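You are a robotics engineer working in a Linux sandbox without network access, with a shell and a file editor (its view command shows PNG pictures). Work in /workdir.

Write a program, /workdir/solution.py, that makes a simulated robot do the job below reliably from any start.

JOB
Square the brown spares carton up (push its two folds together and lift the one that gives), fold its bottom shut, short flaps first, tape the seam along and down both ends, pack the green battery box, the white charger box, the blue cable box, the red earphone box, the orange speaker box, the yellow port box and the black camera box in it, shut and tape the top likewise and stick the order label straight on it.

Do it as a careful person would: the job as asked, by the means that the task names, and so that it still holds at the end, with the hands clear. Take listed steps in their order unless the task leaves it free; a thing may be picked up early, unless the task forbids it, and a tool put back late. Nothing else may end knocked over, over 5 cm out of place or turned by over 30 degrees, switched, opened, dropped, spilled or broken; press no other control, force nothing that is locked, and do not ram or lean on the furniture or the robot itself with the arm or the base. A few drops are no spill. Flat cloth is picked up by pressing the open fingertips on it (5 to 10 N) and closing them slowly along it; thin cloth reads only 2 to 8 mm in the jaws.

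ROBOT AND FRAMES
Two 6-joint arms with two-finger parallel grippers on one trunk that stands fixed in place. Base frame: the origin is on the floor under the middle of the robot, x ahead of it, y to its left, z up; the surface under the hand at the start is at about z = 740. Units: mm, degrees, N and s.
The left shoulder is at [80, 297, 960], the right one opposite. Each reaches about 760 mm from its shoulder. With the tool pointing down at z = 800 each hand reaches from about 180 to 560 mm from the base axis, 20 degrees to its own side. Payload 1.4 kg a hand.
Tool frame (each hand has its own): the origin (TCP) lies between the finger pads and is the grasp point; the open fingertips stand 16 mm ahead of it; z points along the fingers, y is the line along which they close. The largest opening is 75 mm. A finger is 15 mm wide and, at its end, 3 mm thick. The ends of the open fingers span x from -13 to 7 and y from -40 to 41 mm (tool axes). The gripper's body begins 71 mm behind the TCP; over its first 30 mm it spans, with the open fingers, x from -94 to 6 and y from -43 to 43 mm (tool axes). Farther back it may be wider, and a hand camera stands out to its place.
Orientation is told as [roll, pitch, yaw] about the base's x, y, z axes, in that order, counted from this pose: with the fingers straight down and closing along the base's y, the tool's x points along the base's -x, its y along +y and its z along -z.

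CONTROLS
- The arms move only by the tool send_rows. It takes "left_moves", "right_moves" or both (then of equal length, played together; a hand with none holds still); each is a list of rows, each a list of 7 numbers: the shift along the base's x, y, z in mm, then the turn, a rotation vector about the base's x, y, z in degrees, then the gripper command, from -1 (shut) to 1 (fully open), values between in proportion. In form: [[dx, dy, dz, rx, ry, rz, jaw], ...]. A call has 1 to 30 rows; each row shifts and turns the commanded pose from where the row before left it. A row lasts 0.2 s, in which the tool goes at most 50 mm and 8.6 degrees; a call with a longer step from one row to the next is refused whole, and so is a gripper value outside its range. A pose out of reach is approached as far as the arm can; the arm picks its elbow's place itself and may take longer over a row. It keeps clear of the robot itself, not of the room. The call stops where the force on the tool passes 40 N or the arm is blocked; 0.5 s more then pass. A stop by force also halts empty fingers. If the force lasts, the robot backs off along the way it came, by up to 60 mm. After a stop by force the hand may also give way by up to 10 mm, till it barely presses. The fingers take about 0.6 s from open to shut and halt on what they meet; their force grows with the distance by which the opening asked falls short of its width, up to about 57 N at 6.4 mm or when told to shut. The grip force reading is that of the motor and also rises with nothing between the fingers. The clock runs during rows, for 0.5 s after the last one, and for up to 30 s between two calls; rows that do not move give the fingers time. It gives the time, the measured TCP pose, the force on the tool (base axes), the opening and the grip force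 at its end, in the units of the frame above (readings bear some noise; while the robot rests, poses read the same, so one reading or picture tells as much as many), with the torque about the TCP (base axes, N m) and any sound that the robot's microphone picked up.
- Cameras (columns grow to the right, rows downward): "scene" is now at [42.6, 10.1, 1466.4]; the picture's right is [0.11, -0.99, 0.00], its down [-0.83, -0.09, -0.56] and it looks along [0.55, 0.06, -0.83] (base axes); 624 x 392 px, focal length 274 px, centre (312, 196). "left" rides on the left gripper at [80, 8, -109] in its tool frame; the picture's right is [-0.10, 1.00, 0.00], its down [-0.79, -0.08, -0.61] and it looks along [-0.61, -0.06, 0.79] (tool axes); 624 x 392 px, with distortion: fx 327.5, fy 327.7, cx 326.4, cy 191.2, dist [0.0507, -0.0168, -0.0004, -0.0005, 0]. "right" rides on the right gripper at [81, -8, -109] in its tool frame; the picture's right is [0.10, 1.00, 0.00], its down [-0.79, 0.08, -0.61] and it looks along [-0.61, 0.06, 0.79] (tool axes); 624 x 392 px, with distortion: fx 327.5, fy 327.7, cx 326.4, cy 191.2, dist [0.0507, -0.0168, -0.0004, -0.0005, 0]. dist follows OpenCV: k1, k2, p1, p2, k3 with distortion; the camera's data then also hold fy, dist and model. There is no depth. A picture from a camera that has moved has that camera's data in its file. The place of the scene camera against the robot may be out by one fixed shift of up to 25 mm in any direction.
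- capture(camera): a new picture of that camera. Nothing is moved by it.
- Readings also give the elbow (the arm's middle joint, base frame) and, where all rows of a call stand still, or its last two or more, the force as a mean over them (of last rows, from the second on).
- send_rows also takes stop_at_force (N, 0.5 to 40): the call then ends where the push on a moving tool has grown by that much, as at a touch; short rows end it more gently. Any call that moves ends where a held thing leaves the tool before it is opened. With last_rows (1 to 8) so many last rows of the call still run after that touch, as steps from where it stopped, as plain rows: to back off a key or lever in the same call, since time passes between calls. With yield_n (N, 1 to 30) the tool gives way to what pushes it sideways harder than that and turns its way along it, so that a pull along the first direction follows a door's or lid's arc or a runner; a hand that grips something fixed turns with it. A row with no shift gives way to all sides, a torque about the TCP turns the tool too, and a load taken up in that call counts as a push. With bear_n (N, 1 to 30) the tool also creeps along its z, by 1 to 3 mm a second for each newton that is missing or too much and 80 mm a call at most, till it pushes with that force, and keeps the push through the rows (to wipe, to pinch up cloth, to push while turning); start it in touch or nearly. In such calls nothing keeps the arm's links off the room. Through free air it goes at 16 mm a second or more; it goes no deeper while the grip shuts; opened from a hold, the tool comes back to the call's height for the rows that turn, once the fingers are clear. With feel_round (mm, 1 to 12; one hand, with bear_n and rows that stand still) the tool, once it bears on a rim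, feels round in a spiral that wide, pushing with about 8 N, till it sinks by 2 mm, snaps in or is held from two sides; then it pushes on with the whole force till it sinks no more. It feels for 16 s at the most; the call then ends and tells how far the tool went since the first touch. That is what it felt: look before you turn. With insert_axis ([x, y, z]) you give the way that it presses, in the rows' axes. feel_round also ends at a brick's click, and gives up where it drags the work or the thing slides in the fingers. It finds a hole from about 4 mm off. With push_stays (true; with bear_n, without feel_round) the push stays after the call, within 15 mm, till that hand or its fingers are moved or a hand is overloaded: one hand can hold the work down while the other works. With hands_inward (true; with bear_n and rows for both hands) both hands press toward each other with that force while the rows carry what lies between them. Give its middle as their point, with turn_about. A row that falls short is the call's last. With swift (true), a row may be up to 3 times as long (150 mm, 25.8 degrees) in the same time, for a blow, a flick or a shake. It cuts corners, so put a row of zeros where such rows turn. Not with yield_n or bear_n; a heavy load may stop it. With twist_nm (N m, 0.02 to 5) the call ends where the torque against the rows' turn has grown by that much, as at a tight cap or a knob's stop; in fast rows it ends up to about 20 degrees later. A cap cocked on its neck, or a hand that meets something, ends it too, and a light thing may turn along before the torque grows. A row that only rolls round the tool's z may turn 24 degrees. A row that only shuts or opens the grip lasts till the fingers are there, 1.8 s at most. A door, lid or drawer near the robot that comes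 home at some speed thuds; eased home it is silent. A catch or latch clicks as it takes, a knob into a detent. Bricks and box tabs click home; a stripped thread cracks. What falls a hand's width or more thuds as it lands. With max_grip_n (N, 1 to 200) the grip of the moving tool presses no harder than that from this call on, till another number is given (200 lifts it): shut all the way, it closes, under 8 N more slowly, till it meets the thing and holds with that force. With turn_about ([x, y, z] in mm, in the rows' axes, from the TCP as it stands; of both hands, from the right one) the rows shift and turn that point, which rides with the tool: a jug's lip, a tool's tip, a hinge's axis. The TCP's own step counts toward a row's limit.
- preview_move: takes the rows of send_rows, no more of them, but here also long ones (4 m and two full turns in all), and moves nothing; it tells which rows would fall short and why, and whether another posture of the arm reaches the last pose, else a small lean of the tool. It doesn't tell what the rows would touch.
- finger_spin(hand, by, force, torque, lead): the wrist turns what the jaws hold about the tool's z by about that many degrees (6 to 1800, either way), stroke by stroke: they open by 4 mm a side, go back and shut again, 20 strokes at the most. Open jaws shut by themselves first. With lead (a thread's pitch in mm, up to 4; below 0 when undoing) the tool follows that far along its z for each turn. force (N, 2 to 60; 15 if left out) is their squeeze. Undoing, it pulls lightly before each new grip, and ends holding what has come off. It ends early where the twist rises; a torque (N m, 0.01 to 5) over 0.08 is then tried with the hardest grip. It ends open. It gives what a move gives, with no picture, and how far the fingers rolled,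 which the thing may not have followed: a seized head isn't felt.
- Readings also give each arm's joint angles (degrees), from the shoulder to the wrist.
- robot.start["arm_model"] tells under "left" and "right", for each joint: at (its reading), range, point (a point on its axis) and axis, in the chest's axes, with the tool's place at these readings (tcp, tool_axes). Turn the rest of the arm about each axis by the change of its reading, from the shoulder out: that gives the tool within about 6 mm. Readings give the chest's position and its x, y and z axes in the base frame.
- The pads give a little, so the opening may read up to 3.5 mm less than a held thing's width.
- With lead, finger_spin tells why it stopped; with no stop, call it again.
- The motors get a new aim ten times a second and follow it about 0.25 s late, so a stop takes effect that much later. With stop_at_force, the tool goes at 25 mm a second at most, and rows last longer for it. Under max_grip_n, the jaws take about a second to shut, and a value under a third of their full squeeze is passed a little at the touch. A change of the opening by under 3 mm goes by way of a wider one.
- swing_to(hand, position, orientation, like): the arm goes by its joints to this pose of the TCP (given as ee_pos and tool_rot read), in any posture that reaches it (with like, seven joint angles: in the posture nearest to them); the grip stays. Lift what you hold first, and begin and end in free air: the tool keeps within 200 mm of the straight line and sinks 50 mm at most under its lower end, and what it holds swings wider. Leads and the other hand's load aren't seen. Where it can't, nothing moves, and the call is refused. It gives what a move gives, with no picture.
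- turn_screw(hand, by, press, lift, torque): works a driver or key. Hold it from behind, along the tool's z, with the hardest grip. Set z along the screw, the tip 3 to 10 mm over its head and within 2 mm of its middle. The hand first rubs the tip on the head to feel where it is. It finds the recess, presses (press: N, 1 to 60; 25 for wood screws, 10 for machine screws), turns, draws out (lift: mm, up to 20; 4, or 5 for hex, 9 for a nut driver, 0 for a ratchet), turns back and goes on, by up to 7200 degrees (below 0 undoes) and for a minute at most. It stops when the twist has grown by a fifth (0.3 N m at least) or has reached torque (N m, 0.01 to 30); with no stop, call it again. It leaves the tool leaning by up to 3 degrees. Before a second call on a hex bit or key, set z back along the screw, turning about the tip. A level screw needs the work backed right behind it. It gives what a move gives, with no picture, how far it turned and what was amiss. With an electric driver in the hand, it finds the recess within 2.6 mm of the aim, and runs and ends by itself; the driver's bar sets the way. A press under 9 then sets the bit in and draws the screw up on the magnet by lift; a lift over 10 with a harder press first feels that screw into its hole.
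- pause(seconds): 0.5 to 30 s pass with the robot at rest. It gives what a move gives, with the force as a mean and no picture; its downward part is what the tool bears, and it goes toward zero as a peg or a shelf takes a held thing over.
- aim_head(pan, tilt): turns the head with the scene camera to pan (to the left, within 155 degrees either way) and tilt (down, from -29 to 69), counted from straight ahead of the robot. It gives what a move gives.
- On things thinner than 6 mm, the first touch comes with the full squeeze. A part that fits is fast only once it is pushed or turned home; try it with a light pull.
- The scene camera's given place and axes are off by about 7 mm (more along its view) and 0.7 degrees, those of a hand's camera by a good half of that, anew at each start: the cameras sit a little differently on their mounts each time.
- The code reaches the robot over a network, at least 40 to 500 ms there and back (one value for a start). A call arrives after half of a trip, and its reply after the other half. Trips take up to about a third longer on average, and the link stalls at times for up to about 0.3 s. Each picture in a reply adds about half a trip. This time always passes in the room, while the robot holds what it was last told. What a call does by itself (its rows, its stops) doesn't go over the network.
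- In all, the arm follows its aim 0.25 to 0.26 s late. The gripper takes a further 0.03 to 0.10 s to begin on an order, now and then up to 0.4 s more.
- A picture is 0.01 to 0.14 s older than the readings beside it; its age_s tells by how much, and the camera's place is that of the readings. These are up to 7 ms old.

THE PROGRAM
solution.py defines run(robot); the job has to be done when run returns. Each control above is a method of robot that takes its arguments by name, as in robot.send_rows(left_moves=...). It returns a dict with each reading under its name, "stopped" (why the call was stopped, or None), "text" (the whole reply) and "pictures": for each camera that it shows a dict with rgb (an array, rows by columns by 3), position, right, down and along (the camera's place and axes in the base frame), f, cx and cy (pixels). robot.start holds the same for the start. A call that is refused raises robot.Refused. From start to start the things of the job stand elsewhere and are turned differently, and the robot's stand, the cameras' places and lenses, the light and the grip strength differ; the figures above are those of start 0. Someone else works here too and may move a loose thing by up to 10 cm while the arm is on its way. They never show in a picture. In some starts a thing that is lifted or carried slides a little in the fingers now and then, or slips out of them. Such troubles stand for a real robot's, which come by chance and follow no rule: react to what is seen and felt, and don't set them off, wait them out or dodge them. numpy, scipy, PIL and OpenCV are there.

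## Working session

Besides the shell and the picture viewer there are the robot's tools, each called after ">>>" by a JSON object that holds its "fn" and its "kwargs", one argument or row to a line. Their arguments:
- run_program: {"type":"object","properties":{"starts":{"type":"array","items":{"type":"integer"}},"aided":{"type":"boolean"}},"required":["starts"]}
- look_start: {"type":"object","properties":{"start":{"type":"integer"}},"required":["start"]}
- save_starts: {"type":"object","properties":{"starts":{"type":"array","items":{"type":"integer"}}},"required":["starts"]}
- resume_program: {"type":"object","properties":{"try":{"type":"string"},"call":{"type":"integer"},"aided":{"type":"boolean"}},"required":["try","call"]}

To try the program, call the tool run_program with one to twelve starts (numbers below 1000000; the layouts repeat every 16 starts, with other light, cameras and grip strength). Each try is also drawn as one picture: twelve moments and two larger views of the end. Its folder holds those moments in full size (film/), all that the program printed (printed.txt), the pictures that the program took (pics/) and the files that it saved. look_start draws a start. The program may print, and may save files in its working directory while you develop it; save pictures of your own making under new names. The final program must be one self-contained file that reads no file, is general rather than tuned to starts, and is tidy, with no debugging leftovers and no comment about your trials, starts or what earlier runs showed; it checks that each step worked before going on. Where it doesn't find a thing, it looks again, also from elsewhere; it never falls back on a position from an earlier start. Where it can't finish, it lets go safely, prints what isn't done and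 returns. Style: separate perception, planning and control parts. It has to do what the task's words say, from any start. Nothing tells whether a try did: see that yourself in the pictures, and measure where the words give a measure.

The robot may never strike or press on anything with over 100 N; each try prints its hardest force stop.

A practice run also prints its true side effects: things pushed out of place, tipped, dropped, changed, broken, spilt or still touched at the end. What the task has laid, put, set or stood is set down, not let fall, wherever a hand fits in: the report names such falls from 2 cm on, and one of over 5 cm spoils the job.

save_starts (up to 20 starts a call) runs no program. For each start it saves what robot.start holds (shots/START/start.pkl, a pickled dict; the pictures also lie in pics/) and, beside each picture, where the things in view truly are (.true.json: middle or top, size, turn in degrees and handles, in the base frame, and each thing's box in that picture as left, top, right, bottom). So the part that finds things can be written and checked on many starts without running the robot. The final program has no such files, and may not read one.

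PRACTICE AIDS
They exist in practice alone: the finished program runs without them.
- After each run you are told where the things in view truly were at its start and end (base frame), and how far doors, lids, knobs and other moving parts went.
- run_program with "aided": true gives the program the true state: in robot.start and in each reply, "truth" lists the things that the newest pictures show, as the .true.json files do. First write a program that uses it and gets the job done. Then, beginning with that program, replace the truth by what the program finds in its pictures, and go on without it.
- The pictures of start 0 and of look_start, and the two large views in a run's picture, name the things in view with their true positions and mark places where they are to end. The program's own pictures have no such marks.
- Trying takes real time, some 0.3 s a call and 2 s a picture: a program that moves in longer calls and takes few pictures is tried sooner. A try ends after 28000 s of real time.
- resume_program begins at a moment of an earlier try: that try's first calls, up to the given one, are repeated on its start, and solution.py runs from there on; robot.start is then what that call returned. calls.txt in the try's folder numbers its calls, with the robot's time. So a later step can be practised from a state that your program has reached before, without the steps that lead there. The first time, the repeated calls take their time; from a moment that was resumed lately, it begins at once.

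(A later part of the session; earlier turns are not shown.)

```bash
cd /workdir && cat p/i_job.py | head -420
```

```text
# ======================================================================================================
# The job
# ======================================================================================================

class Worker:
    """The robot's plain skills: getting about, looking, and taking things up and putting them down."""

    HEAD_AIMS = ((-5, 58), (15, 55), (-25, 55))
    BOX_GRIP, FULL_GRIP = 30, 200

    def __init__(self, robot):
        self.rig, self.world = Rig(robot), World()
        self.arms = self.rig.arms
        self.planner = Planner(self.world, self.arms)
        self.tints, self.scene_slip = {}, Pose()
        self.taken_from = {}

    # ---- getting about

    def travel(self, rest=0, **goals):
        """Bring hands to aims through free air: together if they can, or else in the order given."""
        balls = {hand: arm.balls(arm.wanted, arm.width) for hand, arm in self.arms.items()}
        paths = {}
        for hand, goal in goals.items():
            arm = self.arms[hand]
            if max(arm.aim.pose.gap(goal.pose)) > 0.5 or arm.aim.jaw != goal.jaw:
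                paths[hand] = self.planner.route(hand, arm.wanted, goal, max(arm.width, goal.jaw), balls[OTHER[hand]])
                balls[hand] = arm.balls(paths[hand][-1], goal.jaw)
        for group in [paths] if len(paths) == 2 and self.planner.apart(paths) else [{hand: paths[hand]} for hand in paths]:
            self.rig.follow(group, {hand: goal.jaw for hand, goal in goals.items()}, rest)

    def go_alone(self, hand, goal):
        """Bring one hand to a halt at an aim, with the other at rest."""
        self.travel(3, **{OTHER[hand]: resting(OTHER[hand]), hand: goal})

    def rest(self):
        self.travel(3, **{hand: resting(hand) for hand in HANDS})

    def withdraw(self):
        """Come to rest from wherever a step broke off."""
        hands = sorted(HANDS, key=lambda hand: len(self.arms[hand].load.blocks))
        for order in (hands, hands[::-1], hands):
            try:
                return self.draw_back(order)
            except Failed as trouble:
                print(f"While drawing back, {trouble}.")
        raise Failed("the hands cannot be drawn back")

    def draw_back(self, hands):
        """Ease off, get clear, lay down what is held where it came from, and rest."""
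        for hand, arm in self.arms.items():
            if arm.load.blocks and arm.width < 5:
                arm.load = Load()
            if not arm.load.blocks and arm.aim.jaw < arm.width - 1:
                self.rig.jaws(hand, min(arm.width + 12, OPEN))
        with contextlib.suppress(Failed):
            self.rig.move(**{hand: Aim(arm.pose, arm.aim.jaw) for hand, arm in self.arms.items()})
        for hand in hands:
            arm, other = self.arms[hand], self.arms[OTHER[hand]]
            self.rig.move(speed=80, **{hand: self.planner.retreat(hand, arm.wanted, arm.aim.jaw, other.balls(other.wanted, other.width))})
        for hand in sorted(hands, key=lambda hand: len(self.arms[hand].load.blocks)):
            if hand in self.rig.adrift:
                self.rig.anchor(hand)
            if self.arms[hand].load.blocks:
                self.put(hand, self.taken_from[hand])
            self.travel(3, **{hand: resting(hand)})
            self.rig.anchor(hand)

    # ---- looking

    def look(self, name):
        picture = self.rig.picture(name)
        if name in self.arms:
            arm = self.arms[name]
            camera = HandShot(picture, name, arm.mount, arm.lead, arm.width)
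            camera.pose = camera.place(arm.errors)
        else:
            camera = Camera(picture)
            camera.pose = camera.pose @ self.scene_slip
        camera.tint = self.tints.get(name, camera.tint)
        return camera.without([part for hand, arm in self.arms.items() if hand != name for part in arm.kin.parts(arm.angles, arm.width)], 7)

    def look_from_rest(self):
        self.rest()
        return [self.look(name) for name in ("scene", *HANDS)]

    def look_closely(self, hand, target, distance):
        self.go_alone(hand, self.planner.view(hand, target, distance))
        return self.look(hand)

    def look_round(self, hands=HANDS):
        """Pictures of the table, one by one as they are needed: by the head, and then from over each part of it."""
        self.rest()
        yield self.look("scene")
        for hand in hands:
            for x, y in ((-170, 330), (50, 330), (30, 60), (-200, 60)):
                yield self.look_closely(hand, self.world.table((x, y * SIDE[hand], 0)), 420)

    def calibrate(self):
        """Find the flat carton and the table, and by them the errors of the arms and the cameras."""
        world = self.world
        self.rest()
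        self.scene_slip = Pose()
        for pan, tilt in self.HEAD_AIMS:
            self.rig.aim_head(pan, tilt)
            scene = self.look("scene")
            scene.tint = self.tints["scene"] = table_tint(scene)
            ground = find_flat_carton(scene)
            if ground is not None:
                break
        else:
            raise Failed("the flat carton is not to be seen")
        scene.tint = self.tints["scene"] = tint_round(scene, ground)
        world.carton, world.table = Carton.lying(ground, Carton.FLAT), find_table(scene, ground)
        world.board = find_board(scene, world.table)
        shots = {hand: [] for hand in HANDS}
        for hand in HANDS:
            for view in self.planner.calibration_views(hand):
                self.go_alone(hand, view)
                shots[hand].append(self.look(hand))
            self.tints[hand] = card_tint(shots[hand], ground)
            for shot in shots[hand]:
                shot.tint = self.tints[hand]
        calibration = Calibration(scene, shots, ground, world.table)
        trace("calibration", [len(s) for s in shots.values()], calibration.quality, calibration)
        if calibration.quality < 0.75:
            raise Failed("the pictures of the carton do not agree")
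        ground, world.table, place, errors = calibration.unpack(calibration.x)
        world.carton, self.scene_slip = Carton.lying(ground, Carton.FLAT), calibration.first[2].inv() @ place
        for hand, arm in self.arms.items():
            arm.correct(errors[hand])

    def seek(self, what, find, hands=HANDS):
        """What find makes of the first picture round the table in which it finds anything."""
        for camera in self.look_round(hands):
            found = find(camera)
            if found:
                return found
        raise Failed(f"{what} is not to be seen")

    def seek_gun(self):
        near = self.world.table @ Pose((-100, -250, Gun.LYING))
        self.world.gun = self.seek("the tape gun", lambda camera: find_gun(
            [camera.without(self.world.carton.parts())], near, 260, range(-40, 131, 8)), HANDS[::-1])

    def seek_label(self):
        near, leaflet = self.world.table @ level(100, -300, Label.FEEDER_HIGH, -40), World.leaflet(self.world.board).corners
        self.world.feeder = self.seek("the label", lambda camera: find_label(camera.without([leaflet]), near, 160, range(-60, 61, 5)), ["right"])

    def seek_boxes(self, names):
        def find(camera):
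            self.world.boxes.update(find_boxes(camera, self.world, [name for name in names if name not in self.world.boxes]))
            return all(name in self.world.boxes for name in names)
        try:
            self.seek("a box", find)
        finally:
            self.world.missed.clear()

    def box(self, name):
        """A box on the table, which is looked for if its place is not known."""
        if name not in self.world.boxes:
            self.seek_boxes([name])
        return self.world.boxes[name]

    def see_box(self, hand, expected, reach):
        """Note where a hand's camera shows a box that is expected before it.  Returns the box, or None."""
        score, box = find_box(self.look(hand), expected, reach)
        trace("box", (score, box))
        self.world.boxes[box.name] = box
        if score < 0.4:
            del self.world.boxes[box.name]
            self.world.missed.append(expected)
        return self.world.boxes.get(box.name)

    def see_carton(self, *guesses):
        """Find the carton, which is much like one of the guesses.  Returns the pictures."""
        cameras, guesses = self.look_from_rest(), list(guesses or [self.world.carton])
        wider = [Carton(guess.pose.moved(0, 0, turn), corner, guess.flaps).on_table() for guess in guesses
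                 for turn in (0, 45, -45, 90) for corner in (guess.corner, 50, 65, 118)[:4 if guess.flaps.max() < 60 else 1]]
        for first, tried, reach in ((0, guesses, 120), (0, wider, 200), (1, wider, 200), (2, wider, 200)):
            carton = find_carton(cameras[first:] + cameras[:first], tried, reach)
            if carton is not None:
                self.world.carton = carton
                return cameras
        raise Failed("the carton is not to be seen as it should be")

    def check_carton(self):
        """Make sure that the carton is still where it was last seen."""
        if has_moved(self.look("scene"), self.world.carton):
            raise Failed("the carton has moved")

    # ---- taking and putting

    def take(self, hand, way, widths, load, grip):
        """Go down a way, grip a thing of one of the widths at its end, and lift it."""
        self.rig.move(speed=70, rest=2, **{hand: way[:-1]})
        trace("over", hand)
        self.arms[hand].trim()
        self.rig.move(speed=25, rest=1, **{hand: way[-1]})
        if np.abs(np.subtract(widths, self.rig.jaws(hand, 0.0, grip))).min() > 6:
            self.rig.jaws(hand, way[-1].jaw)
            raise Failed(f"the {hand} hand has missed its grasp")
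        trace("took", hand, widths)
        self.arms[hand].load, self.taken_from[hand] = load, way
        self.rig.move(speed=90, **{hand: [way[-1].shifted(UP * 15).opened(0), way[0].opened(0)]})

    def put(self, hand, way):
        """Carry what is held to the start of a way, set it down at its end, and come back open."""
        arm, shut = self.arms[hand], [aim.opened(0) for aim in way]
        self.travel(**{hand: shut[0]})
        self.rig.move(speed=100, **{hand: shut[1:-1]})
        for aside in ((0, 0, 0), (0, 12, 0), (0, -12, 0), (-10, 0, 0), (10, 0, 0), (0, 0, 0)):
            if self.lower(hand, shut[-2].shifted(aside), shut[-1].shifted(aside)):
                break
        else:
            self.rig.move(speed=40, **{hand: arm.aim.shifted(UP * (arm.miss[2] - 4))})
        trace("put", aside, hand)
        arm.load = Load()
        if arm.width < 10:
            raise Failed(f"the {hand} hand has lost what it held")
        self.rig.move(rest=3, **{hand: [arm.aim, arm.aim, arm.aim.opened(way[-1].jaw)]})
        self.rig.move(speed=40, **{hand: way[-2].shifted(aside)})
        self.rig.move(speed=100, **{hand: way[-3::-1]})

    def lower(self, hand, over, down):
        """Lower what is held.  Returns whether it gets down, and does not come to rest on something else."""
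        arm = self.arms[hand]
        self.rig.move(speed=60, rest=2, **{hand: [over, down.shifted(UP * 8)]})
        trace("lowered", hand)
        if arm.miss[2] < 13:
            arm.trim()
        self.rig.move(speed=25, **{hand: down})
        return arm.miss[2] < 13

    def take_box(self, name, plan):
        """Take up a box as plan(box) tells.  Returns that plan, or None if there is none."""
        for _ in range(4):
            planned = self.box(name)
            chosen = plan(planned)
            if chosen is None:
                return None
            hand, grasp, *_ = chosen
            self.go_alone(hand, reaching(planned, grasp)[0])
            box = self.see_box(hand, planned, 30)
            if box and max(box.pose.gap(planned.pose)) < 15:
                del self.world.boxes[name]
                self.take(hand, reaching(box, grasp), [box_width(box, grasp), *box.size], box_load(box, grasp), self.BOX_GRIP)
                return chosen
        raise Failed(f"the {name} box is never where it was seen")

    def take_gun(self, grasp):
        """Take up the gun with the right hand."""
        self.travel(3, right=reaching_gun(self.world.gun, grasp)[0])
        cameras = [self.look(name).without(self.world.carton.parts()) for name in ("scene", "right")]
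        gun = find_gun(cameras, self.world.gun, 20, (-4, 0, 4))
        moved = gun is None or max(gun.gap(self.world.gun)) > 15
        self.world.gun = None
        if moved:
            raise Failed("the gun has moved")
        self.take("right", reaching_gun(gun, grasp), [Gun.HANDLE - 2], gun_load(grasp), self.FULL_GRIP)

    def put_gun(self, grasp, place):
        self.put("right", reaching_gun(place, grasp))
        self.world.gun = place


class Job(Worker):
    """The steps of the job.  Each one checks its outcome, and can be begun again if it fails."""

    TRIES = 4

    def __init__(self, robot):
        super().__init__(robot)
        self.work = self.gun_home = self.gun_parking = None

    def steps(self):
        def closing(end):
            return [(f"fold the short flaps of the {end}", self.fold_short),
                    (f"turn the {end}'s seam to the gun", lambda: self.draw(self.work)), (f"shut and tape the {end}", self.tape)]
        return [("calibrate the arms and cameras", self.calibrate), ("find the things", self.survey), ("clear the place of work", self.clear),
                ("square the carton up", self.square), ("stand the carton bottom up", partial(self.stand, -1)), *closing("bottom"),
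                ("stand the carton upright", partial(self.stand, 1)),
                ("draw the carton near", lambda: self.draw(self.planner.open_carton().lid)),
                *[(f"pack the {name} box", partial(self.pack, name)) for name in Planner.STOWAGE], *closing("top"),
                ("stick the label on", self.label), ("put the tape gun back", self.put_gun_back)]

    def run(self):
        """Take the steps in their order.  If one cannot be done, all that is still done is to put the gun back."""
        undone = []
        for index, (name, step) in enumerate(self.steps()):
            if trace("step", self, index, name): continue
            if undone and step != self.put_gun_back:
                undone.append(name)
                continue
            try:
                self.attempt(step)
            except Exception as trouble:
                print(f"Stopped at step {index + 1}, as {trouble}.")
                undone.append(name)
        print(f"Not done: {'; '.join(undone)}." if undone else "The order is packed, taped and labelled.")

    def attempt(self, step):
        """Try a step until it works.  Whatever goes wrong, the hands let go safely and come to rest."""
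        for done in range(self.TRIES):
            try:
                if done and self.work is not None:
                    self.take_stock()
                return step()
            except Exception as trouble:
                trace("failed", trouble)
                print(f"Drawing back, as {trouble}.")
                self.withdraw()
                if done + 1 == self.TRIES:
                    raise

    def take_stock(self):
        """See where the carton and the gun have got to.  Long flaps that are not taped spring up."""
        carton = self.world.carton
        sprung = [carton.folded(90, 90, angle, angle) for angle in (25, 52) if carton.stands and carton.flaps[carton.upper][0] > 60]
        self.see_carton(carton, *sprung)
        self.seek_gun()

    # ---- getting ready

    def survey(self):
        self.rest()
        self.world.board = find_board(self.look("scene"), self.world.table)
        self.seek_gun()
        self.seek_label()
        self.seek_boxes(Box.SIZES)
        self.work, self.gun_home = self.planner.work_place(), self.world.gun
        self.gun_parking = self.planner.gun_parking(self.work)

    def zones(self):
        """The room on the table that has to stay clear of boxes."""
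        zones = Planner.work_zones(self.work) + [Block(self.planner.open_carton().pose, (265, 200, 200))]
        zones += [Block(block.pose, block.size + 20) for block in Gun.blocks(self.gun_parking)]
        return zones + Planner.squaring_zones(self.planner.flat_place(), self.work)

    def clear(self):
        """Move each box that would be in the way, or could not be reached once the carton stands."""
        for box in sorted(self.world.boxes.values(), key=lambda box: box.pose.p[0]):
            self.attempt(partial(self.clear_away, box.name))

    def clear_away(self, name):
        zones = self.zones()
        for _ in range(4):
            box, later = self.box(name), self.planner.foreseen(name, self.gun_parking)
            if Solids(zones).clearance(box.balls) > 0 and later.within_reach(box) or not self.shift(box, zones, later):
                return

    def shift(self, box, zones, later):
        """Put a box in a better place, or draw it nearer.  Returns whether there was any way to."""
        trace("shifting", box)
        chosen = self.take_box(box.name, lambda box: self.planner.restaging(box, zones, later))
        if chosen:
            hand, _, place, way = chosen
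            self.put(hand, way)
        else:
            chosen = self.planner.slide(self.box(box.name))
            trace("slide", chosen and chosen[::2])
            if chosen is None:
                return False
            hand, on_top, place = chosen
            box = self.box(box.name)
            self.go_alone(hand, on_top(box.top, 0, 45))
            seen = self.see_box(hand, box, 30)
            if seen and np.linalg.norm(seen.top - box.top) < 25:
                self.slide(hand, on_top, *slide_points(seen, place))
        self.rig.pause(0.5)
        self.see_box(hand, place, 120)
        return True

    def slide(self, hand, on_top, start, end, press=5.5, drag=1.0):
        """Draw a thing over the table with the fingertips."""
        self.rig.move(speed=40, rest=2, **{hand: on_top(start, 0, 12)})
        self.arms[hand].trim()
        self.rig.move(speed=40, **{hand: [on_top(start, force) for force in (1, 3, press, press)]})
        trace("pressed", hand)
        self.rig.move(speed=40, rest=1, **{hand: on_top(end).pushing(drag * unit(end - start) - press * UP)})
        trace("slid", hand)
        self.rig.move(speed=70, **{hand: [on_top(end, press / 2), on_top(end), on_top(end, 0, 45)]})

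    # ---- squaring and turning the carton

    def make_room(self):
        """Draw the flat carton away from the gun, if it lies too close to it."""
        for _ in range(3):
            place = self.planner.flat_place()
            if self.world.carton.corner > 12 or place.gap(self.world.carton.ground)[0] < 1:
                return
            on_top, start, end = self.planner.carton_slide(place)
            self.go_alone("left", on_top(start, 0, 45))
            self.slide("left", on_top, start, end, 8.0, 4.0)
            self.see_carton()

    def square(self, creased=False):
        """Raise the walls of the lying carton.  New card springs back, so unless it is creased it is held well past square for a while."""
        self.make_room()
        carton = self.world.carton
        (first, last, brace, cage), rating = self.planner.squaring(carton.ground)
        trace("squaring", brace.args, cage.args, carton.ground.inv()(first.p), rating)
        if rating < -3:
            raise Failed("the hands have no room at the carton's folds")
        if carton.corner < 60:
            self.push_folds(first, last, brace, cage)
            begin, top = 95, 135
        else:
            last, begin, top = first, carton.corner - 5, 142
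            self.go_alone("right", cage(last, begin, 0, 0, 0, 45))
            self.rig.move(right=cage(last, begin))
        top, wait = (112, 2) if creased else (top, 20)
        self.rig.move(speed=60, right=[cage(last, corner, np.interp(corner, (95, 125), (3, 0)), np.interp(corner, (100, 140), (8, 4)))
                                       for corner in np.linspace(begin, top, 5)])
        trace("overbent", "right")
        self.rig.pause(wait)
        corners = np.linspace(top, max(top - 50, 85), 6)[1:]
        self.rig.move(speed=60, right=[cage(last, corner, 0, max(3 - (top - corner) / 12, 0)) for corner in corners]
                      + [cage(last, corners[-1], 0, 0, 30, 50)])
        self.world.carton = Carton.lying(last @ first.inv() @ carton.ground, 90)
```

```bash
cd /workdir && sed -n 421,830p p/i_job.py
```

```text
        self.see_carton(*[Carton.lying(self.world.carton.ground, corner) for corner in (90, 65, 35, Carton.FLAT)])
        if abs(self.world.carton.corner - 92) > 9:
            raise Failed("the carton does not stay square")

    def push_folds(self, first, last, brace, cage):
        """Push the flat carton's folds together, and lift the one that gives until the walls stand."""
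        def squeeze(*states, ground=first, high=0.0, rest=0):
            states = [(max(corner, begin), force) for corner, force in states]
            self.rig.move(speed=50, turn=20, rest=rest, left=[brace(ground, *state, 0, high) for state in states],
                          right=[cage(ground, *state, 0, 0, np.interp(state[0], (12, 30), (raised, 0))) for state in states])
            trace("squeezed", raised, *HANDS)
        begin, raised = self.world.carton.corner, 3.5
        self.travel(2, left=brace(first, begin, 0, 8, 50), right=cage(first, begin, 0, 0, 12, 60))
        self.check_carton()
        self.rig.move(speed=80, left=brace(first, begin, 0, 7, 12), right=cage(first, begin, 0, 0, 12, 12))
        # The fold gives most easily to a push near its top.
        for correction in range(4):
            self.rig.move(speed=30, left=brace(first, begin, 0, 3), right=cage(first, begin, 0, 0, 12, raised))
            squeeze((2, 3), (2, 3), (2, 6), (2, 6), rest=2)
            too_high = raised + self.arms["right"].miss[2] - 4.2
            if abs(too_high) < 1.5 or begin > 8 or correction == 3:
                break
            self.rig.move(speed=50, left=[brace(first, begin, 2), brace(first, begin, 0, 3)],
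                          right=[cage(first, begin, force, 0, gap, raised) for force, gap in ((2, 0), (0, 12))])
            raised = np.clip(raised - 0.8 * too_high, -1, 10)
        for hardest in (21, 25):
            breaking = [(6, 10), *[(12, force) for force in (12, 15, 18, 18, hardest, hardest, hardest, hardest)]]
            squeeze(*[state for state in breaking + list(RISING) if state[0] >= min(begin, 50)])
            held_apart = (self.arms["left"].miss - self.arms["right"].miss) @ first.R[:, 1]
            if held_apart < -35 or max(np.linalg.norm(arm.miss) for arm in self.arms.values()) > 70:
                raise Failed("the fingers have slipped off the carton's folds")
            if held_apart < 33:
                break
        else:
            raise Failed("the carton's fold does not give")
        squeeze((60, 5))
        squeeze((60, 5), high=20)
        squeeze((70, 4), (80, 4), (95, 3.5), ground=last, high=20)
        held = cage(last, 95, 3, 8)
        self.rig.move(left=[self.arms["left"].aim, brace(last, 95, 0, 25, 40), brace(last, 95, 0, 130, 150)], right=held)

    def stand(self, up):
        """Turn the carton over between the fingertips until its top points up (1) or down (-1), and see that it is still square."""
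        for _ in range(8):
            carton = self.world.carton
            sheared = up < 0 and abs(carton.corner - 90) > (6 if carton.stands else 15)
            if sheared and carton.stands:
                self.true_up()
            elif sheared:
                self.square(creased=True)
            elif carton.askew or carton.pose.R[2, 2] * up < 0.5:
                self.turn_over()
            else:
                return
        raise Failed("the carton does not come to stand as it should")

    def turn_over(self):
        carton, (frames, pinches) = self.world.carton, self.planner.turning(self.work.p)
        self.carry(frames, pinches)
        held = frames[0][0].inv() @ carton.pose
        guesses = [carton.at(frames[-1][0] @ Pose(R=rot_y(more)) @ held).on_table() for more in (0, -90, 90)]
        self.world.carton = guesses[0]
        self.see_carton(*guesses[:2 if carton.flaps.max() < 60 else 3])

    def carry(self, frames, pinches, force=7.0):
        """Pinch the carton by two walls and take it through frames, for as long as it stays between the fingers."""
        def ways(*states):
            return {hand: [pinch(*state) for state in states] for hand, pinch in pinches.items()}

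        def holding():
            return max(np.linalg.norm(arm.miss) for arm in self.arms.values()) < 22
        first, last = frames[0], frames[-1]
        self.travel(2, **{hand: way[0] for hand, way in ways((*first, 0, 35)).items()})
        self.check_carton()
        self.rig.move(speed=35, **ways((*first, 0, 8), (*first, 0, 2), (*first, 2), (*first, 4), (*first, force), (*first, force)))
        trace("pinched", *HANDS)
        if not holding():
            raise Failed("the fingers have missed the carton's walls")
        for part in (frames[:-5], frames[-5:-3], frames[-3:]):
            self.rig.move(speed=80, turn=20, rest=2, **ways(*[(*frame, force) for frame in part]))
            trace("carried", *HANDS)
            if not holding():
                last = (part[-1][0].shifted(UP * max(0, *[arm.miss[2] for arm in self.arms.values()])), part[-1][1])
                break
        self.rig.move(speed=45, **ways((*last, 2), (*last, 0, 4), (*last, 0, 35)))

    def true_up(self):
        """Pull the standing carton square."""
        if self.world.carton.askew:
            self.draw(level(*self.work.p, -90))
        carton = self.world.carton
        self.lead_by_flaps(self.planner.truing(self.work.p))
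        self.world.carton = Carton(level(*self.work.p[:2], carton.pose.p[2]) @ carton.across.inv() @ carton.pose, 90, carton.flaps)
        self.see_carton(self.world.carton, carton)

    def draw(self, place, slack=1.0):
        """Bring the carton's middle to a place and its seam along that place's x: by a long flap if they stand up, or else by its walls."""
        for _ in range(4):
            carton = self.world.carton
            goal = Pose((*place.p[:2], carton.lid.p[2]), place.R)
            far, turn = carton.lid.gap(goal)
            if far < 22 * slack and turn < 7 * slack:
                return
            if carton.flaps[carton.upper][2:].max() < 15:
                self.lead_by_flaps(self.planner.drawing(goal))
            else:
                frames = swivelling(carton.across, goal.p, goal.yaw + 90)
                self.carry(frames, self.planner.pinches(frames, TO_SWIVEL))
            self.world.carton = carton.at(goal @ carton.lid.inv() @ carton.pose)
            self.see_carton(self.world.carton, carton)
        raise Failed("the carton does not come to its place")

    def lead_by_flaps(self, ways):
        """Grip a flap at the start of each hand's way and, if the jaws have caught it, lead it to the way's end."""
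        def at(index, jaw, high=0.0):
            return {hand: way[index].opened(jaw).shifted(UP * high) for hand, way in ways.items()}
        self.travel(3, **{"right": resting("right"), **at(0, 50, 45)})
        self.rig.move(speed=80, **at(0, 50))
        self.rig.move(rest=3, grip=self.FULL_GRIP, **at(0, 0))
        caught = min(self.arms[hand].width for hand in ways) > 0.7
        if caught:
            self.rig.move(speed=60, turn=20, rest=1, **ways)
        trace("flap", *ways)
        self.rig.move(rest=3, **at(-1 if caught else 0, 50))
        self.rig.move(**at(-1 if caught else 0, 50, 50))

    # ---- shutting and taping an end

    def fold_short(self):
        """Fold the short flaps in, well past shut, and hold them there so that they come to rest shut."""
        lid = self.world.carton.lid
        folds = self.planner.short_folds(lid)

        def ways(states):
            return {hand: [fold(lid, *state) for state in states] for hand, fold in folds.items()}
        self.travel(2, **{hand: way[0] for hand, way in ways(SHORT_FOLD).items()})
        self.check_carton()
        self.rig.move(speed=65, **ways(SHORT_FOLD))
        trace("overbent", *HANDS)
        self.rig.pause(12)
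        self.rig.move(speed=100, **ways(SHORT_RELEASE))
        standing, self.world.carton = self.world.carton, self.world.carton.folded(90, 90, 0, 0)
        self.see_carton(self.world.carton, standing)
        if self.world.carton.flaps[standing.upper][:2].min() < 60:
            raise Failed("the short flaps do not stay down")

    def move_gun(self, place, suits=lambda gun: False):
        """Lay the gun in a place, unless it suits as it lies."""
        for slack in (8, 14, 20, 20):
            self.seek_gun()
            far, turn = self.world.gun.gap(place)
            if far < slack and turn < 8 or suits(self.world.gun):
                return
            grasp, _ = self.planner.carry_grasp([self.world.gun, place])
            self.take_gun(grasp)
            self.put_gun(grasp, place)
        raise Failed("the gun does not come to lie in its place")

    def put_gun_back(self):
        if self.gun_home is not None:
            self.move_gun(self.gun_home)

    def fold_long(self, lid):
        """Fold both long flaps down, and leave the left hand holding them."""
        folds, begin = self.planner.long_folds(lid), np.clip(self.world.carton.flaps[self.world.carton.upper][2:].min() - 5, 0, 75)
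        self.travel(2, **{hand: fold(lid, 0, 0, 40) for hand, fold in folds.items()})
        self.check_carton()
        self.rig.move(speed=60, **{hand: [fold(lid, begin / 2, 0, 20), fold(lid, begin, 0, 8)] for hand, fold in folds.items()})
        self.push_flaps_down({hand: partial(fold, lid) for hand, fold in folds.items()}, begin)
        self.world.carton = self.world.carton.folded(90, 90, 90, 90)
        straddle = partial(straddling, folds["left"].args[-1], lid)
        self.rig.move(speed=40, rest=2, left=[straddle(*state) for state in STRADDLE])
        off = self.arms["right"].aim.pushing((0, 0, 0))
        self.rig.move(speed=80, right=[off, off.shifted(lid.R @ (0, -60, 40))])
        trace("held", "left")
        if np.linalg.norm(self.arms["left"].miss) > 22:
            raise Failed("the left hand does not hold the long flaps down")

    def push_flaps_down(self, folds, begin):
        """Turn two flaps from an angle on, with the force that each needs.  The fingers wait for a flap that lags, or they would slip on it."""
        angle, lag, extra = begin, 8.0, {"left": 0.0, "right": -1.0}
        for _ in range(18):
            angle = min(angle + np.interp(lag, (6, 13), (14, 1)), 90)
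            force = np.interp(angle - begin, (10, 24), (4.5, 7.5))
            self.rig.move(speed=50, **{hand: fold(angle, force + extra[hand], 4) for hand, fold in folds.items()})
            trace("long", angle, *HANDS)
            lag = max(-arm.miss @ unit(arm.aim.push) for arm in self.arms.values())
            if max(np.linalg.norm(arm.miss) for arm in self.arms.values()) > 26:
                raise Failed("the fingers have slipped on the long flaps")
            if angle == 90 and lag < 10:
                return
            for hand, arm in self.arms.items():
                extra[hand] = np.clip(extra[hand] + 0.9 * arm.lacking(unit(arm.aim.push)), 2 - force, 12 - force)
        raise Failed("the long flaps do not go down")

    def tape(self):
        if self.world.carton.flaps[self.world.carton.upper].min() > 80 and self.is_taped():
            return
        self.draw(self.work, slack=1.6 if self.planner.taping_ease(self.world.carton.lid) > -1 else 0.6)
        lid = self.world.carton.lid
        self.move_gun(self.gun_parking, lambda gun: max(gun.gap(self.gun_parking)) < 20 and self.planner.tape_grasp(lid, gun)[1] > 0)
        grasp, _ = self.planner.tape_grasp(lid, self.world.gun)
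        steady, _ = self.planner.steady(lid, grasp)
        trace("taping", self.planner.tape_grasp(lid, self.world.gun)[1], grasp.R[0, 2], self.planner.steady(lid, grasp)[1], steady.args[:2])
        self.fold_long(lid)
        self.take_gun(grasp)
        self.tape_far_end(grasp, lid)
        self.tape_seam(grasp, lid, steady)
        self.travel(left=resting("left"))
        self.put_gun(grasp, self.gun_parking)
        if not self.is_taped():
            raise Failed("the tape does not cover the seam and both ends")

    def is_taped(self):
        """Whether the tape shows along the seam and down both ends."""
        cameras, lid = self.see_carton(), self.world.carton.lid
        end = Carton.LONG / 2 + Carton.CARD
        self.go_alone("right", self.planner.view_from("right", lid((end, 0, -25)), 300, lid.R[:, 0], 53))
        lines = ((cameras, (-115, 0, 0), (115, 0, 0)), (cameras[:2], (-end, 0, -8), (-end, 0, -34)),
                 ([self.look("right")], (end, 0, -10), (end, 0, -34)))
        shares = [max(tape_share(camera, lid, *line) for camera in seen_by) for seen_by, *line in lines]
        trace("taped", shares)
        return min(shares) > 0.84

    def tape_far_end(self, grasp, lid):
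        """Stick the tape to the far wall, against the left hand's hold, and roll it up and over the edge."""
        hold, right, way = self.arms["left"].aim, self.arms["right"], partial(stroke, grasp, lid)

        def holding(*pushes):
            return [hold.pushing(hold.push + lid.R[:, 0] * push) for push in pushes]
        self.travel(right=way(TAPE_APPROACH)[0])
        self.rig.move(speed=60, right=way(TAPE_APPROACH))
        trace("stroke", lid, "near")
        self.rig.listen()
        self.rig.move(speed=35, rest=2, right=way(TAPE_STICK), left=holding(0, 1, 2, 3))
        trace("stroke", lid, "stuck")
        at_wall = right.point
        self.rig.move(speed=35, right=way(TAPE_UP[:1]))
        heard = self.rig.listen()
        if "rip" not in heard + self.roll(35, right=way(TAPE_UP[1:]), left=holding(3, 2, 1, 0)):
            raise Failed("the tape has not taken on the carton")
        trace("stroke", lid, "up")
        self.tape_over_edge(way, lambda: (at_wall - right.point) @ lid.R[:, 0])
        trace("stroke", lid, "over")
        for back in ((), TAPE_BACK):
            if "rip" in self.roll(35, right=way([*back, *TAPE_ON])) and np.linalg.norm(right.miss) < 40:
                return
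            trace("stroke", lid, "dry")
        raise Failed("the tape has not taken on the flaps")

    def tape_over_edge(self, way, beyond_wall):
        """Bring the roller over the far edge in small steps, and press it down by degrees once it is on the flaps.

        Pressed down too soon, it rolls back off their ends; but the tape tears if it is drawn far without pressure.
        """
        along, push = 124.0, 0.0
        for _ in range(16):
            self.roll(35, right=way([(along, 11 if push else 14 + 0.24 * (124 - along), 22, 0, -push)]))
            trace("edge", along, push, beyond_wall(), "right")
            if beyond_wall() < 24:
                along, push = max(along - 5, 75), push if beyond_wall() > 17 else 0.0
            elif push < 6:
                along, push = along - 2, push + 2
            else:
                return
        raise Failed("the gun does not get over the carton's edge")

    def tape_seam(self, grasp, lid, steady):
        """With the flaps held by the tape, take the left hand aside, and roll along the seam and on over the near end."""
        hold = self.arms["left"].aim
        aside = [hold.pushing(-UP * 3), hold.shifted(lid.R @ (-5, 0, 12)), hold.shifted(lid.R @ (-20, 80, 20)),
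                 steady().shifted(lid.R @ (-40, 40, 25)), steady().shifted(UP * 12)]
        trace("stroke", lid, "on")
        self.rig.move(speed=100, left=aside)
        self.rig.move(speed=40, left=[steady(2), steady(6), steady(10)])
        self.roll(60, right=stroke(grasp, self.as_felt(lid), TAPE_ALONG))
        trace("stroke", lid, "along")
        self.tape_near_end(grasp, self.as_felt(lid), steady)
        self.rig.move(speed=80, left=[steady(), *aside[:2:-1]])

    def as_felt(self, lid):
        """A lid at the height at which the gun's roller rests on it."""
        return lid.shifted(UP * np.clip(lid.inv()(self.arms["right"].point)[2] - Gun.ROLLER_RADIUS, -8, 3))

    def tape_near_end(self, grasp, lid, steady):
        """Feel for the lid's near edge with the roller, roll down the wall against the left hand's hold, and cut."""
        self.roll(30, right=stroke(grasp, lid, TAPE_OUT), left=steady(14))
        for _ in range(3):
            trace("stroke", lid, "out")
            if self.arms["right"].miss[2] < 8:
                break
            lid = lid @ Pose((-6, 0, -2))
            self.roll(30, right=stroke(grasp, lid, TAPE_OUT[-1:]))
        self.rig.move(speed=32, right=stroke(grasp, lid, TAPE_IN), left=[steady(14, -push) for push in (1, 2, 3)])
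        trace("stroke", lid, "down")
        for aim in stroke(grasp, lid, TAPE_CUT):
            if "snap" in self.rig.listen():
                break
            self.rig.move(turn=15, right=aim)
        self.rig.move(speed=50, right=stroke(grasp, lid, TAPE_LEAVE), left=steady(14))

    def roll(self, speed, **ways):
        """A move during which the tape has to stay whole.  Returns what is heard."""
        self.rig.move(speed=speed, **ways)
        heard = self.rig.listen()
        if "snap" in heard:
            raise Failed("the tape has torn")
        return heard

    # ---- packing and labelling

    def pack(self, name):
        """Put a box into the carton.  It is in once the jaws have held it all the way to its place there."""
        if name not in self.world.boxes and self.has_fallen_in(name):
            return
        for _ in range(6):
            chosen = self.take_box(name, self.planner.packing)
            if chosen or not (self.shift(self.box(name), [], self.planner) or self.unblock(self.box(name))):
                break
        if chosen is None:
            raise Failed(f"the {name} box cannot be taken as it lies")
        hand, _, place, way = chosen
        self.check_carton()
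        self.put(hand, way)
        self.world.packed[name] = place.at(self.world.carton.lid.inv() @ place.pose)
        trace("stowed", self.world.packed[name].pose.p, place)

    def has_fallen_in(self, name):
        """Look for a box that is lost, in the carton and on the table.  Returns whether it is in the carton."""
        lid = self.world.carton.lid
        expected = Box(name, lid.shifted(-UP * 80))
        self.go_alone("left", self.planner.view_from("left", expected.pose.p, 370, UP, 0))
        score, box = find_packed(self.look("left"), lid, expected, self.world.packed.values())
        trace("packed", (score, box), lid.inv()(box.pose.p))
        if score < 0.65:
            try:
                self.seek_boxes([name])
                return False
            except Failed:
                if score < 0.2:
                    raise
        self.world.packed[name] = box.at(lid.inv() @ box.pose)
        return True

    def unblock(self, box):
        """Move one of the boxes that lie in front of or beside a box.  Returns whether there was any way to."""
        zones = [self.planner.lane(box), Block(box.pose, box.size + 70)]
        others = [other for other in self.world.boxes.values() if other is not box and Solids(zones).clearance(other.balls) < 0]
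        return any(self.shift(other, zones, self.planner) for other in sorted(others, key=lambda other: other.pose.p[0]))

    def label(self):
        self.move_gun(self.gun_parking, lambda gun: self.planner.label_moves()[1] > 3)
        label = find_label(self.look_closely("right", self.world.feeder.p, 300), self.world.feeder, 110, range(-30, 31, 3))
        if label is None:
            raise Failed("the label is not on its feeder")
        self.world.feeder, carton = label, self.world.carton
        (spot, hold, dab), rating = self.planner.label_moves()
        trace("label", spot.p, hold.args, dab.args, rating)
        if rating < -3:
            raise Failed("the label cannot be brought to the carton")
        self.take_label(partial(hold, label))
        scene = self.look("scene")
        if has_moved(scene, carton):
            self.world.carton = find_carton([scene], [carton], 120) or carton
        place = self.world.carton.lid @ spot
        self.lay_label(partial(hold, place), partial(dab, place))
        self.press_label(partial(dab, place))
        stuck = next(filter(None, (find_label(camera, place, 40, range(-30, 31, 3)) for camera in self.see_carton())), None)
        if stuck is None or abs(wrap(stuck.yaw - self.world.carton.lid.yaw, 180)) > 8:
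            raise Failed("the label does not lie straight on the carton")

    def take_label(self, hold):
        approach, lift = ([hold(*state) for state in states] for states in (LABEL_APPROACH, LABEL_LIFT))
        self.travel(right=approach[0])
        self.rig.move(speed=80, right=approach[:2])
        self.rig.move(speed=30, rest=2, right=approach[2])
        self.arms["right"].trim()
        self.rig.move(speed=30, rest=1, right=approach[2:])
        trace("round label", "right")
        self.rig.move(rest=3, right=lift[:1])
        self.rig.move(speed=80, right=lift)

    def lay_label(self, hold, dab):
        """Lay the label's far end on the carton, pin it there with the left hand, and let the near end go."""
        laying, leaving = ([hold(*state) for state in states] for states in (LABEL_LAY, LABEL_LEAVE))
        self.travel(2, right=laying[0], left=dab(45, 60, 60))
        trace("label held", "right")
        self.rig.move(speed=40, right=laying)
        self.rig.move(speed=50, rest=2, left=[dab(42, 0, 22), dab(42, 0, 1), dab(42, 0, 0, 5)])
        self.rig.move(speed=40, rest=3, right=[leaving[0].opened(0), leaving[0]])
        self.rig.move(speed=30, right=leaving)
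        self.travel(right=resting("right"))

    def press_label(self, dab):
        last = (42, 0)
        for spot in LABEL_DABS:
            self.rig.move(speed=70, rest=1, left=[dab(*last), dab(*last, 12), dab(*spot, 12), dab(*spot), dab(*spot, 0, 5)])
            last = spot
        self.rig.move(speed=70, left=[dab(*last), dab(*last, 60)])


def run(robot):
    Job(robot).run()
```

```bash
cd /workdir && sed -n 1,250p p/g_plan.py
```

```text
# ======================================================================================================
# Planning: choosing postures, places and routes
# ======================================================================================================

def gun_load(grasp):
    return Load(Gun.WEIGHT, grasp.inv()(Gun.MASS_CENTRE), Gun.blocks(grasp.inv()))


def box_load(box, grasp):
    return Load(0.6, grasp.inv().p, [box.at(grasp.inv())])


def best_of(choices, rate, enough=9.0):
    """The first choice that rates high enough, or else the best one; and its rating."""
    best = (None, -np.inf)
    for choice in choices:
        rating = rate(choice)
        if rating > best[1]:
            best = (choice, rating)
        if rating >= enough:
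            break
    return best


class Planner:
    """Chooses how each move is made, so that the joints reach and nothing is hit."""

    # For each box, in the order of packing: how far from the carton's middle it is meant to go, along it and across it.
    END = 73
    STOWAGE = {"green": (END, 30), "blue": (END, -31), "yellow": (END, 30), "red": (0, 34), "white": (0, -28), "black": (0, 34), "orange": (0, -28)}
    ROUTE_ROOM = 25.0

    def __init__(self, world, arms):
        self.world, self.arms = world, arms

    # ---- rating

    def judge(self, touched=(), ignored=(), extra=()):
        """A function that tells how much room (mm) or joint travel (degrees), whichever is less, aims leave a hand.

        The fingers may touch the table and the things named in touched.
        """
        for_fingers = Solids(self.world.obstacles("table", *touched, *ignored) + list(extra))
        for_body, for_guard = Solids(self.world.obstacles(*ignored) + list(extra)), Solids([World.PLATE])

        def ease(hand, aims, load=Load()):
            kin = self.arms[hand].kin
            postures = [kin.inverse(aim.pose) for aim in aims]
            margin = min(kin.margin(q) for q in postures) - 1
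            if margin < 0:
                return margin - 20
            balls = [np.vstack([kin.balls(q, aim.jaw), carried(aim.pose, load.balls)]) for q, aim in zip(postures, aims)]
            return min(margin, for_fingers.clearance(np.vstack([b[:FINGER_BALLS] for b in balls])),
                       for_body.clearance(np.vstack([b[FINGER_BALLS:] for b in balls])),
                       for_guard.clearance(np.vstack([carried(aim.pose, GUARD) for aim in aims])) - 3)
        return ease

    def choose(self, hand, move, choices, states, ease=None):
        """A move with its first arguments bound to the choice that suits all of the states."""
        ease = ease or self.judge(ignored=["carton"])
        choice, rating = best_of(choices, lambda choice: ease(hand, [move(*choice, *state) for state in states]))
        trace("choose", hand, getattr(move, "func", move).__name__, choice, rating)
        if rating < 0:
            raise Failed(f"the {hand} hand has no room for its move")
        return partial(move, *choice)

    # ---- routes

    def route(self, hand, start, goal, jaw, other):
        """Postures that lead a hand from one posture to an aim, clear of the things and of the other arm's balls."""
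        arm = self.arms[hand]
        end = arm.kin.inverse(goal.pose)
        if arm.kin.margin(end) < -2:
            raise Failed(f"the {hand} hand cannot reach {goal.pose.p.round()}")
        solids = Solids(self.world.obstacles())

        def room(q):
            balls = arm.balls(q, jaw)
            return min(solids.clearance(balls), between(balls, other) - 10)

        first, last = room(start) - 3, room(end) - 3

        def spare(path):
            worst = 0.0
            for index in sorted(range(1, len(path) - 1), key=lambda index: index % 4):
                worst = min(worst, room(path[index]) - min(self.ROUTE_ROOM, first + 3 * index, last + 3 * (len(path) - 1 - index)))
                if worst < -20:
                    break
            return worst

        path, rating = best_of((self.spaced(arm.kin, [start, *vias, end]) for vias in self.detours(hand, start, end)), spare, -1.0)
        if rating < -1: trace("route", hand, rating)
        if rating < -15:
            raise Failed(f"the {hand} hand finds no clear way to {goal.pose.p.round()}")
        return path

    def raised(self, hand, q, by):
        """A posture with the hand about so much higher."""
        kin = self.arms[hand].kin
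        above = kin.inverse(kin.forward(q).shifted(UP * by))
        return above if kin.margin(above) > 2 else np.clip(q - vec(0, by / 12, by / 8, 0, 0, 0), kin.LOW + 25 * np.eye(6)[2], kin.HIGH)

    def detours(self, hand, start, end):
        """Lists of postures to go by, the plainest first."""
        kin, raised = self.arms[hand].kin, partial(self.raised, hand)
        yield []
        for by in (60, 130, 220):
            yield from ([raised((start + end) / 2, by)], [raised(start, by)], [raised(end, by)], [raised(start, by), raised(end, by)])
        rest = kin.inverse(resting(hand).pose)
        for by in (60, 150):
            yield [raised(start, by), rest, raised(end, by)]
        chance = np.random.default_rng(0)
        for _ in range(60):
            yield [np.clip(raised(q, 80) + chance.normal(size=6) * (20, 10, 15, 25, 25, 20), kin.LOW + 25, kin.HIGH - 5) for q in (start, end)]

    @staticmethod
    def spaced(kin, corners):
        """Postures along straight lines between the given ones, half a row apart at full speed."""
        path = [corners[0]]
        for a, b in zip(corners, corners[1:]):
            poses = [kin.forward(q) for q in np.linspace(a, b, 4)]
            far, turn = np.max([one.gap(two) for one, two in zip(poses, poses[1:])], axis=0) * 3
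            path += list(np.linspace(a, b, 2 + int(max(far / 22, turn / 3.9, np.abs(b - a).max() / 4)))[1:])

    def apart(self, paths):
        """Whether both arms can go their ways at the same time."""
        return all(between(*[self.arms[hand].balls(path[round(share * (len(path) - 1))], OPEN) for hand, path in paths.items()]) > 30
                   for share in np.linspace(0.05, 0.95, 14))

    # ---- looking

    def view(self, hand, target, distance):
        heading = self.heading(hand, target)
        choices = [(0, pitch, heading + turn, distance + farther)
                   for farther in (0, 60, 120) for pitch in (15, 5, -5, -15, -25, -35) for turn in (0, -40, 40)]
        return self.choose(hand, viewing, choices, [(target,)], lambda *way: self.judge()(*way) / 2)(target)

    def view_from(self, hand, target, distance, direction, angle):
        """A sideways hand's view of a target, from about an angle off a direction."""
        def off(choice):
            return abs(math.degrees(math.acos(unit(viewing(*choice, target).pose(EYE) - target) @ direction)) - angle)
        side = SIDE[hand]
        choices = [(side * roll, pitch, -side * yaw, distance)
                   for roll in range(-30, 61, 15) for pitch in range(-60, 31, 15) for yaw in range(60, 136, 15)]
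        return self.choose(hand, viewing, sorted(choices, key=off), [(target,)], lambda *way: self.judge()(*way) / 2)(target)

    def calibration_views(self, hand):
        """Views of the flat carton from postures that differ widely in every joint."""
        side, ease, views = SIDE[hand], self.judge(), []
        for roll, pitch, yaw, distance, aside in ((-35, 10, 0, 340, 60), (-50, 30, 50, 360, 0), (-10, -20, 55, 300, 80),
                                                  (10, 50, 90, 300, 80), (25, 40, -110, 300, 80), (10, -20, -110, 300, 80)):
            target = self.world.carton.pose.p + (0, side * aside, 0)
            nudges = sorted(itertools.product((0, -12, 12), (0, -12, 12), (0, -15, 15)), key=np.count_nonzero)
            view, rating = best_of((viewing(side * roll + a, pitch + b, side * yaw + c, distance, target) for a, b, c in nudges),
                                   lambda aim: ease(hand, [aim, aim.shifted(-UP * 25)]), 5.0)
            if rating > 1:
                views.append(view)
        return views

    @staticmethod
    def nearer(point):
        return "left" if point[1] > 0 else "right"

    def heading(self, hand, point):
        return atan2(*(point - self.arms[hand].kin.base)[1::-1])

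    # ---- the carton

    def work_place(self):
        """The level frame on the table where the carton is worked on, with x along the seam as it is taped."""
        table = self.world.table.p
        x, y = max(420, table[0] - World.TABLE_SIZE[0] / 2 + 140), np.clip(table[1] + 55, -20, 20)
        heading = np.interp(x, (420, 490), (-27, -36))
        nudges = sorted(itertools.product((0, 10, -10, 20), (0, -15, 15, -30), range(-16, 9, 4)), key=lambda nudge: np.abs(nudge) @ (1, 1, 3))
        place, rating = best_of((level(x + dx, y + dy, TABLE, heading + turn) for dx, dy, turn in nudges),
                                lambda place: min(map(self.taping_ease, self.lids(place))))
        trace("work", place.p, place.yaw, rating)
        return place

    def open_carton(self):
        """The carton as it is to stand for packing: near the table's edge, where the hands reach down into it."""
        x = max(370, self.world.table.p[0] - World.TABLE_SIZE[0] / 2 + 95)
        return Carton(level(x, -20, TABLE + Carton.LID, 90), flaps=(0, 0, 0, 0, 90, 90, 90, 90))

    @staticmethod
    def lids(work):
        """The carton's upper end at the place of work: upright, and standing on its top flaps."""
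        return [work.shifted(UP * (2 * Carton.LID + flaps)) for flaps in (0, Carton.FLAP)]

    def squaring(self, ground, ignored=()):
        """The frame between the places where the folds are pushed, that frame once the walls stand and both hands' moves; and their rating."""
        ease = self.judge(ignored=["carton", *ignored])
        shift = np.clip(ground.p[1] + 20, 0, 70)

        def rated(along):
            first = ground @ Pose((along, 0, 0))
            last = first @ Pose((0, -shift, 0))
            left = best_of((-10, -25, -35, -45), lambda pitch: ease("left", [
                bracing(pitch, first, 2, 0, 8, 50), bracing(pitch, first, 2, 0, 5), bracing(pitch, first, 2, 0, -25),
                bracing(pitch, last, 95, 0, 0, 20), bracing(pitch, last, 95, 0, 130, 150)]))
            right = best_of(itertools.product((-20, -32), (24, 18)), lambda choice: ease("right", [
                caging(*choice, first, 2, 0, 0, 12, 60), caging(*choice, first, 2, 0, 0, 12), caging(*choice, first, 60),
                caging(*choice, last, 95), caging(*choice, last, 140)]))
            return (first, last, partial(bracing, left[0]), partial(caging, *right[0])), min(left[1], right[1])
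        return best_of(map(rated, (0, -12, 25)), lambda plan: plan[1], 6.0)[0]

    def flat_place(self):
        """Where the flat carton has to lie to leave the right hand room beside the gun."""
        places = (self.world.carton.ground @ Pose((0, aside, 0)) for aside in (0, 20, 35, 50, 65))
        return best_of(places, lambda ground: self.squaring(ground, Box.SIZES)[1], 6.0)[0]

    def carton_slide(self, ground):
        """The left hand's move that draws the flat carton to a place, and the points on it where that begins and ends."""
        points = [frame((0, 60, 6)) for frame in (self.world.carton.ground, ground @ Pose((0, 8, 0)))]
        postures = [(from_rpy(-25, pitch, 0),) for pitch in (0, -12, -25, -40)]
        return self.choose("left", sliding, postures, [(point, 0, high) for point in points for high in (0, 45)]), *points

    def turning(self, goal):
        """The carton's frames and the hands' moves that turn it over toward a place.

        A carton that lies askew, or leaves the hands no room for that, is swivelled there instead: if need be, by its long walls first.
        """
        carton = self.world.carton
        ways = [(swivelling(carton.across, goal), TO_SWIVEL)]
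        if not carton.askew:
            ways.insert(0, (tumbling(carton, goal), TO_TIP if carton.stands else TO_RAISE))
        elif carton.stands:
            quarter = math.copysign(90, carton.across.yaw)
            ways.append((swivelling(carton.across.moved(0, 0, -quarter), goal, -quarter / 2), BY_LONG_WALLS))
        for frames, hold in ways:
            with contextlib.suppress(Failed):
                return frames, self.pinches(frames, hold)
        raise Failed("the hands have no room to turn the carton")

    def pinches(self, frames, hold):
        """For each hand, how it pinches the carton through its frames."""
        if frames[-1][1]:
            pitches = sorted(itertools.product(range(-80, -39, 5), range(-25, 31, 5)), key=lambda pair: abs(pair[1] - pair[0] - 80))
        else:
            pitches = [(pitch, pitch) for pitch in (-20, -35, -5, -50, 10, -65, 25, -80)]
        choices = [(hold, lean, *pair) for pair in pitches for lean in (37, 30, 24)]
        states = [(*frames[0], 0, 35), *frames[::2], frames[-1], (*frames[-1], 0, 35)]
        return {hand: self.choose(hand, partial(pinching, hand), choices, states) for hand in HANDS}

    def short_folds(self, lid):
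        states = [(lid, *state) for state in SHORT_FOLD[::2] + SHORT_RELEASE[-1:]]
        return {hand: self.choose(hand, partial(folding_short, hand), [(12,), (17,), (22,), (27,)], states) for hand in HANDS}

    def long_folds(self, lid):
```

```bash
cd /workdir && grep -n "def retreat" -A32 p/g_plan.py; grep -n "class World" -A60 p/c_things.py; grep -n "def resting" -A6 p/f_moves.py
```

```text
490:    def retreat(self, hand, start, jaw, other):
491-        """The aims of the short way that best frees a hand from the things and from the other arm's balls."""
492-        arm, solids = self.arms[hand], Solids(self.world.obstacles())
493-        pose = arm.kin.forward(start)
494-        ways = (UP / 2 - pose.R[:, 2], UP, UP + (0, SIDE[hand], 0))
495-        ends = [arm.kin.inverse(pose.shifted(unit(way) * far)) for far in (60, 130, 210) for way in ways]
496-
497-        def room(q):
498-            balls = arm.balls(q, jaw)
499-            return min(solids.clearance(balls), between(balls, other) - 20)
500-        end, _ = best_of([q for q in ends if arm.kin.margin(q) > -2] + [self.raised(hand, start, 60)], room, 15.0)
501-        return [Aim(arm.kin.forward(q), jaw) for q in self.spaced(arm.kin, [start, end])]
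502-
503-
150:class World:
151-    """What is known of the work place.  The table's frame is on its top, the board's under the middle of its foot.
152-
153-    The boxes that are packed are placed in the frame of the carton's lid.  Those that are missed were not where they had been seen.
154-    """
155-
156-    TABLE_SIZE = vec(650, 1000, 24)
157-    PLATE = span(Pose(), (-100, 166), (-400, 400), (775, 876))
158-
159-    def __init__(self):
160-        self.table = self.board = self.gun = self.feeder = self.carton = None
161-        self.boxes, self.packed, self.missed = {}, {}, []
162-
163-    @classmethod
164-    def top(cls, table):
165-        return Block(table.shifted(-UP * cls.TABLE_SIZE[2] / 2), cls.TABLE_SIZE)
166-
167-    @classmethod
168-    def tiles(cls, table):
169-        """The room in which boxes may lie on the table, in small parts."""
170-        xs, ys = (np.linspace(-size / 2, size / 2, 7) for size in cls.TABLE_SIZE[:2])
171-        return [span(table, x, y, (0, 35)).corners for x in zip(xs, xs[1:]) for y in zip(ys, ys[1:])]
172-
173-    def on_table(self, points):
174-        """How far points keep from the table's edge."""
175-        return (self.TABLE_SIZE[:2] / 2 - np.abs(self.table.inv()(points)[..., :2])).min()
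176-
177-    @staticmethod
178-    def leaflet(board, high=300, deep=4):
179-        return span(board @ Pose(R=rot_y(36)), (0, deep), (-210, 210), (0, high))
180-
181-    def room(self):
182-        """All that stands fast, but for the table: the robot's plate, post and shoulders, the walls and the cupboard."""
183-        blocks = [self.PLATE, POST]
184-        blocks += [span(Pose(Kinematics(hand).base), (-50, 48), (-50, 50), (-85, 55)) for hand in HANDS]
185-        if self.table is not None:
186-            blocks += [span(self.table, (-900, 900), (-900, -497), (-700, 1500)), span(self.table, (-150, 900), (520, 1500), (-700, 70)),
187-                       span(self.table, (-150, 900), (720, 1500), (0, 220)), self.leaflet(self.board)]
188-        return blocks
189-
190-    def obstacles(self, *but):
191-        """Everything that a hand has to keep clear of, but for the things named."""
192-        groups = {name: [box] for name, box in self.boxes.items()}
193-        groups["table"] = [span(Pose(), (0, 1200), (-900, 900), (0, TABLE))] if self.table is None else [self.top(self.table)]
194-        groups["gun"] = [] if self.gun is None else Gun.blocks(self.gun)
195-        groups["feeder"] = [] if self.feeder is None else [Label.feeder(self.feeder)]
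196-        groups["carton"] = [] if self.carton is None else self.carton.panels()
197-        return self.room() + [block for name, blocks in groups.items() if name not in but for block in blocks]
198-
199-
14:def resting(hand):
15-    """Out of the way, and watching the place of work."""
16-    return viewing(38 * SIDE[hand], -16, -107 * SIDE[hand], 545, vec(440, 0, 850))
17-
18-
19-CAGE = 48.0
20-RISING = ((16, 20), (22, 17), (30, 12), (40, 9), (50, 6))
```

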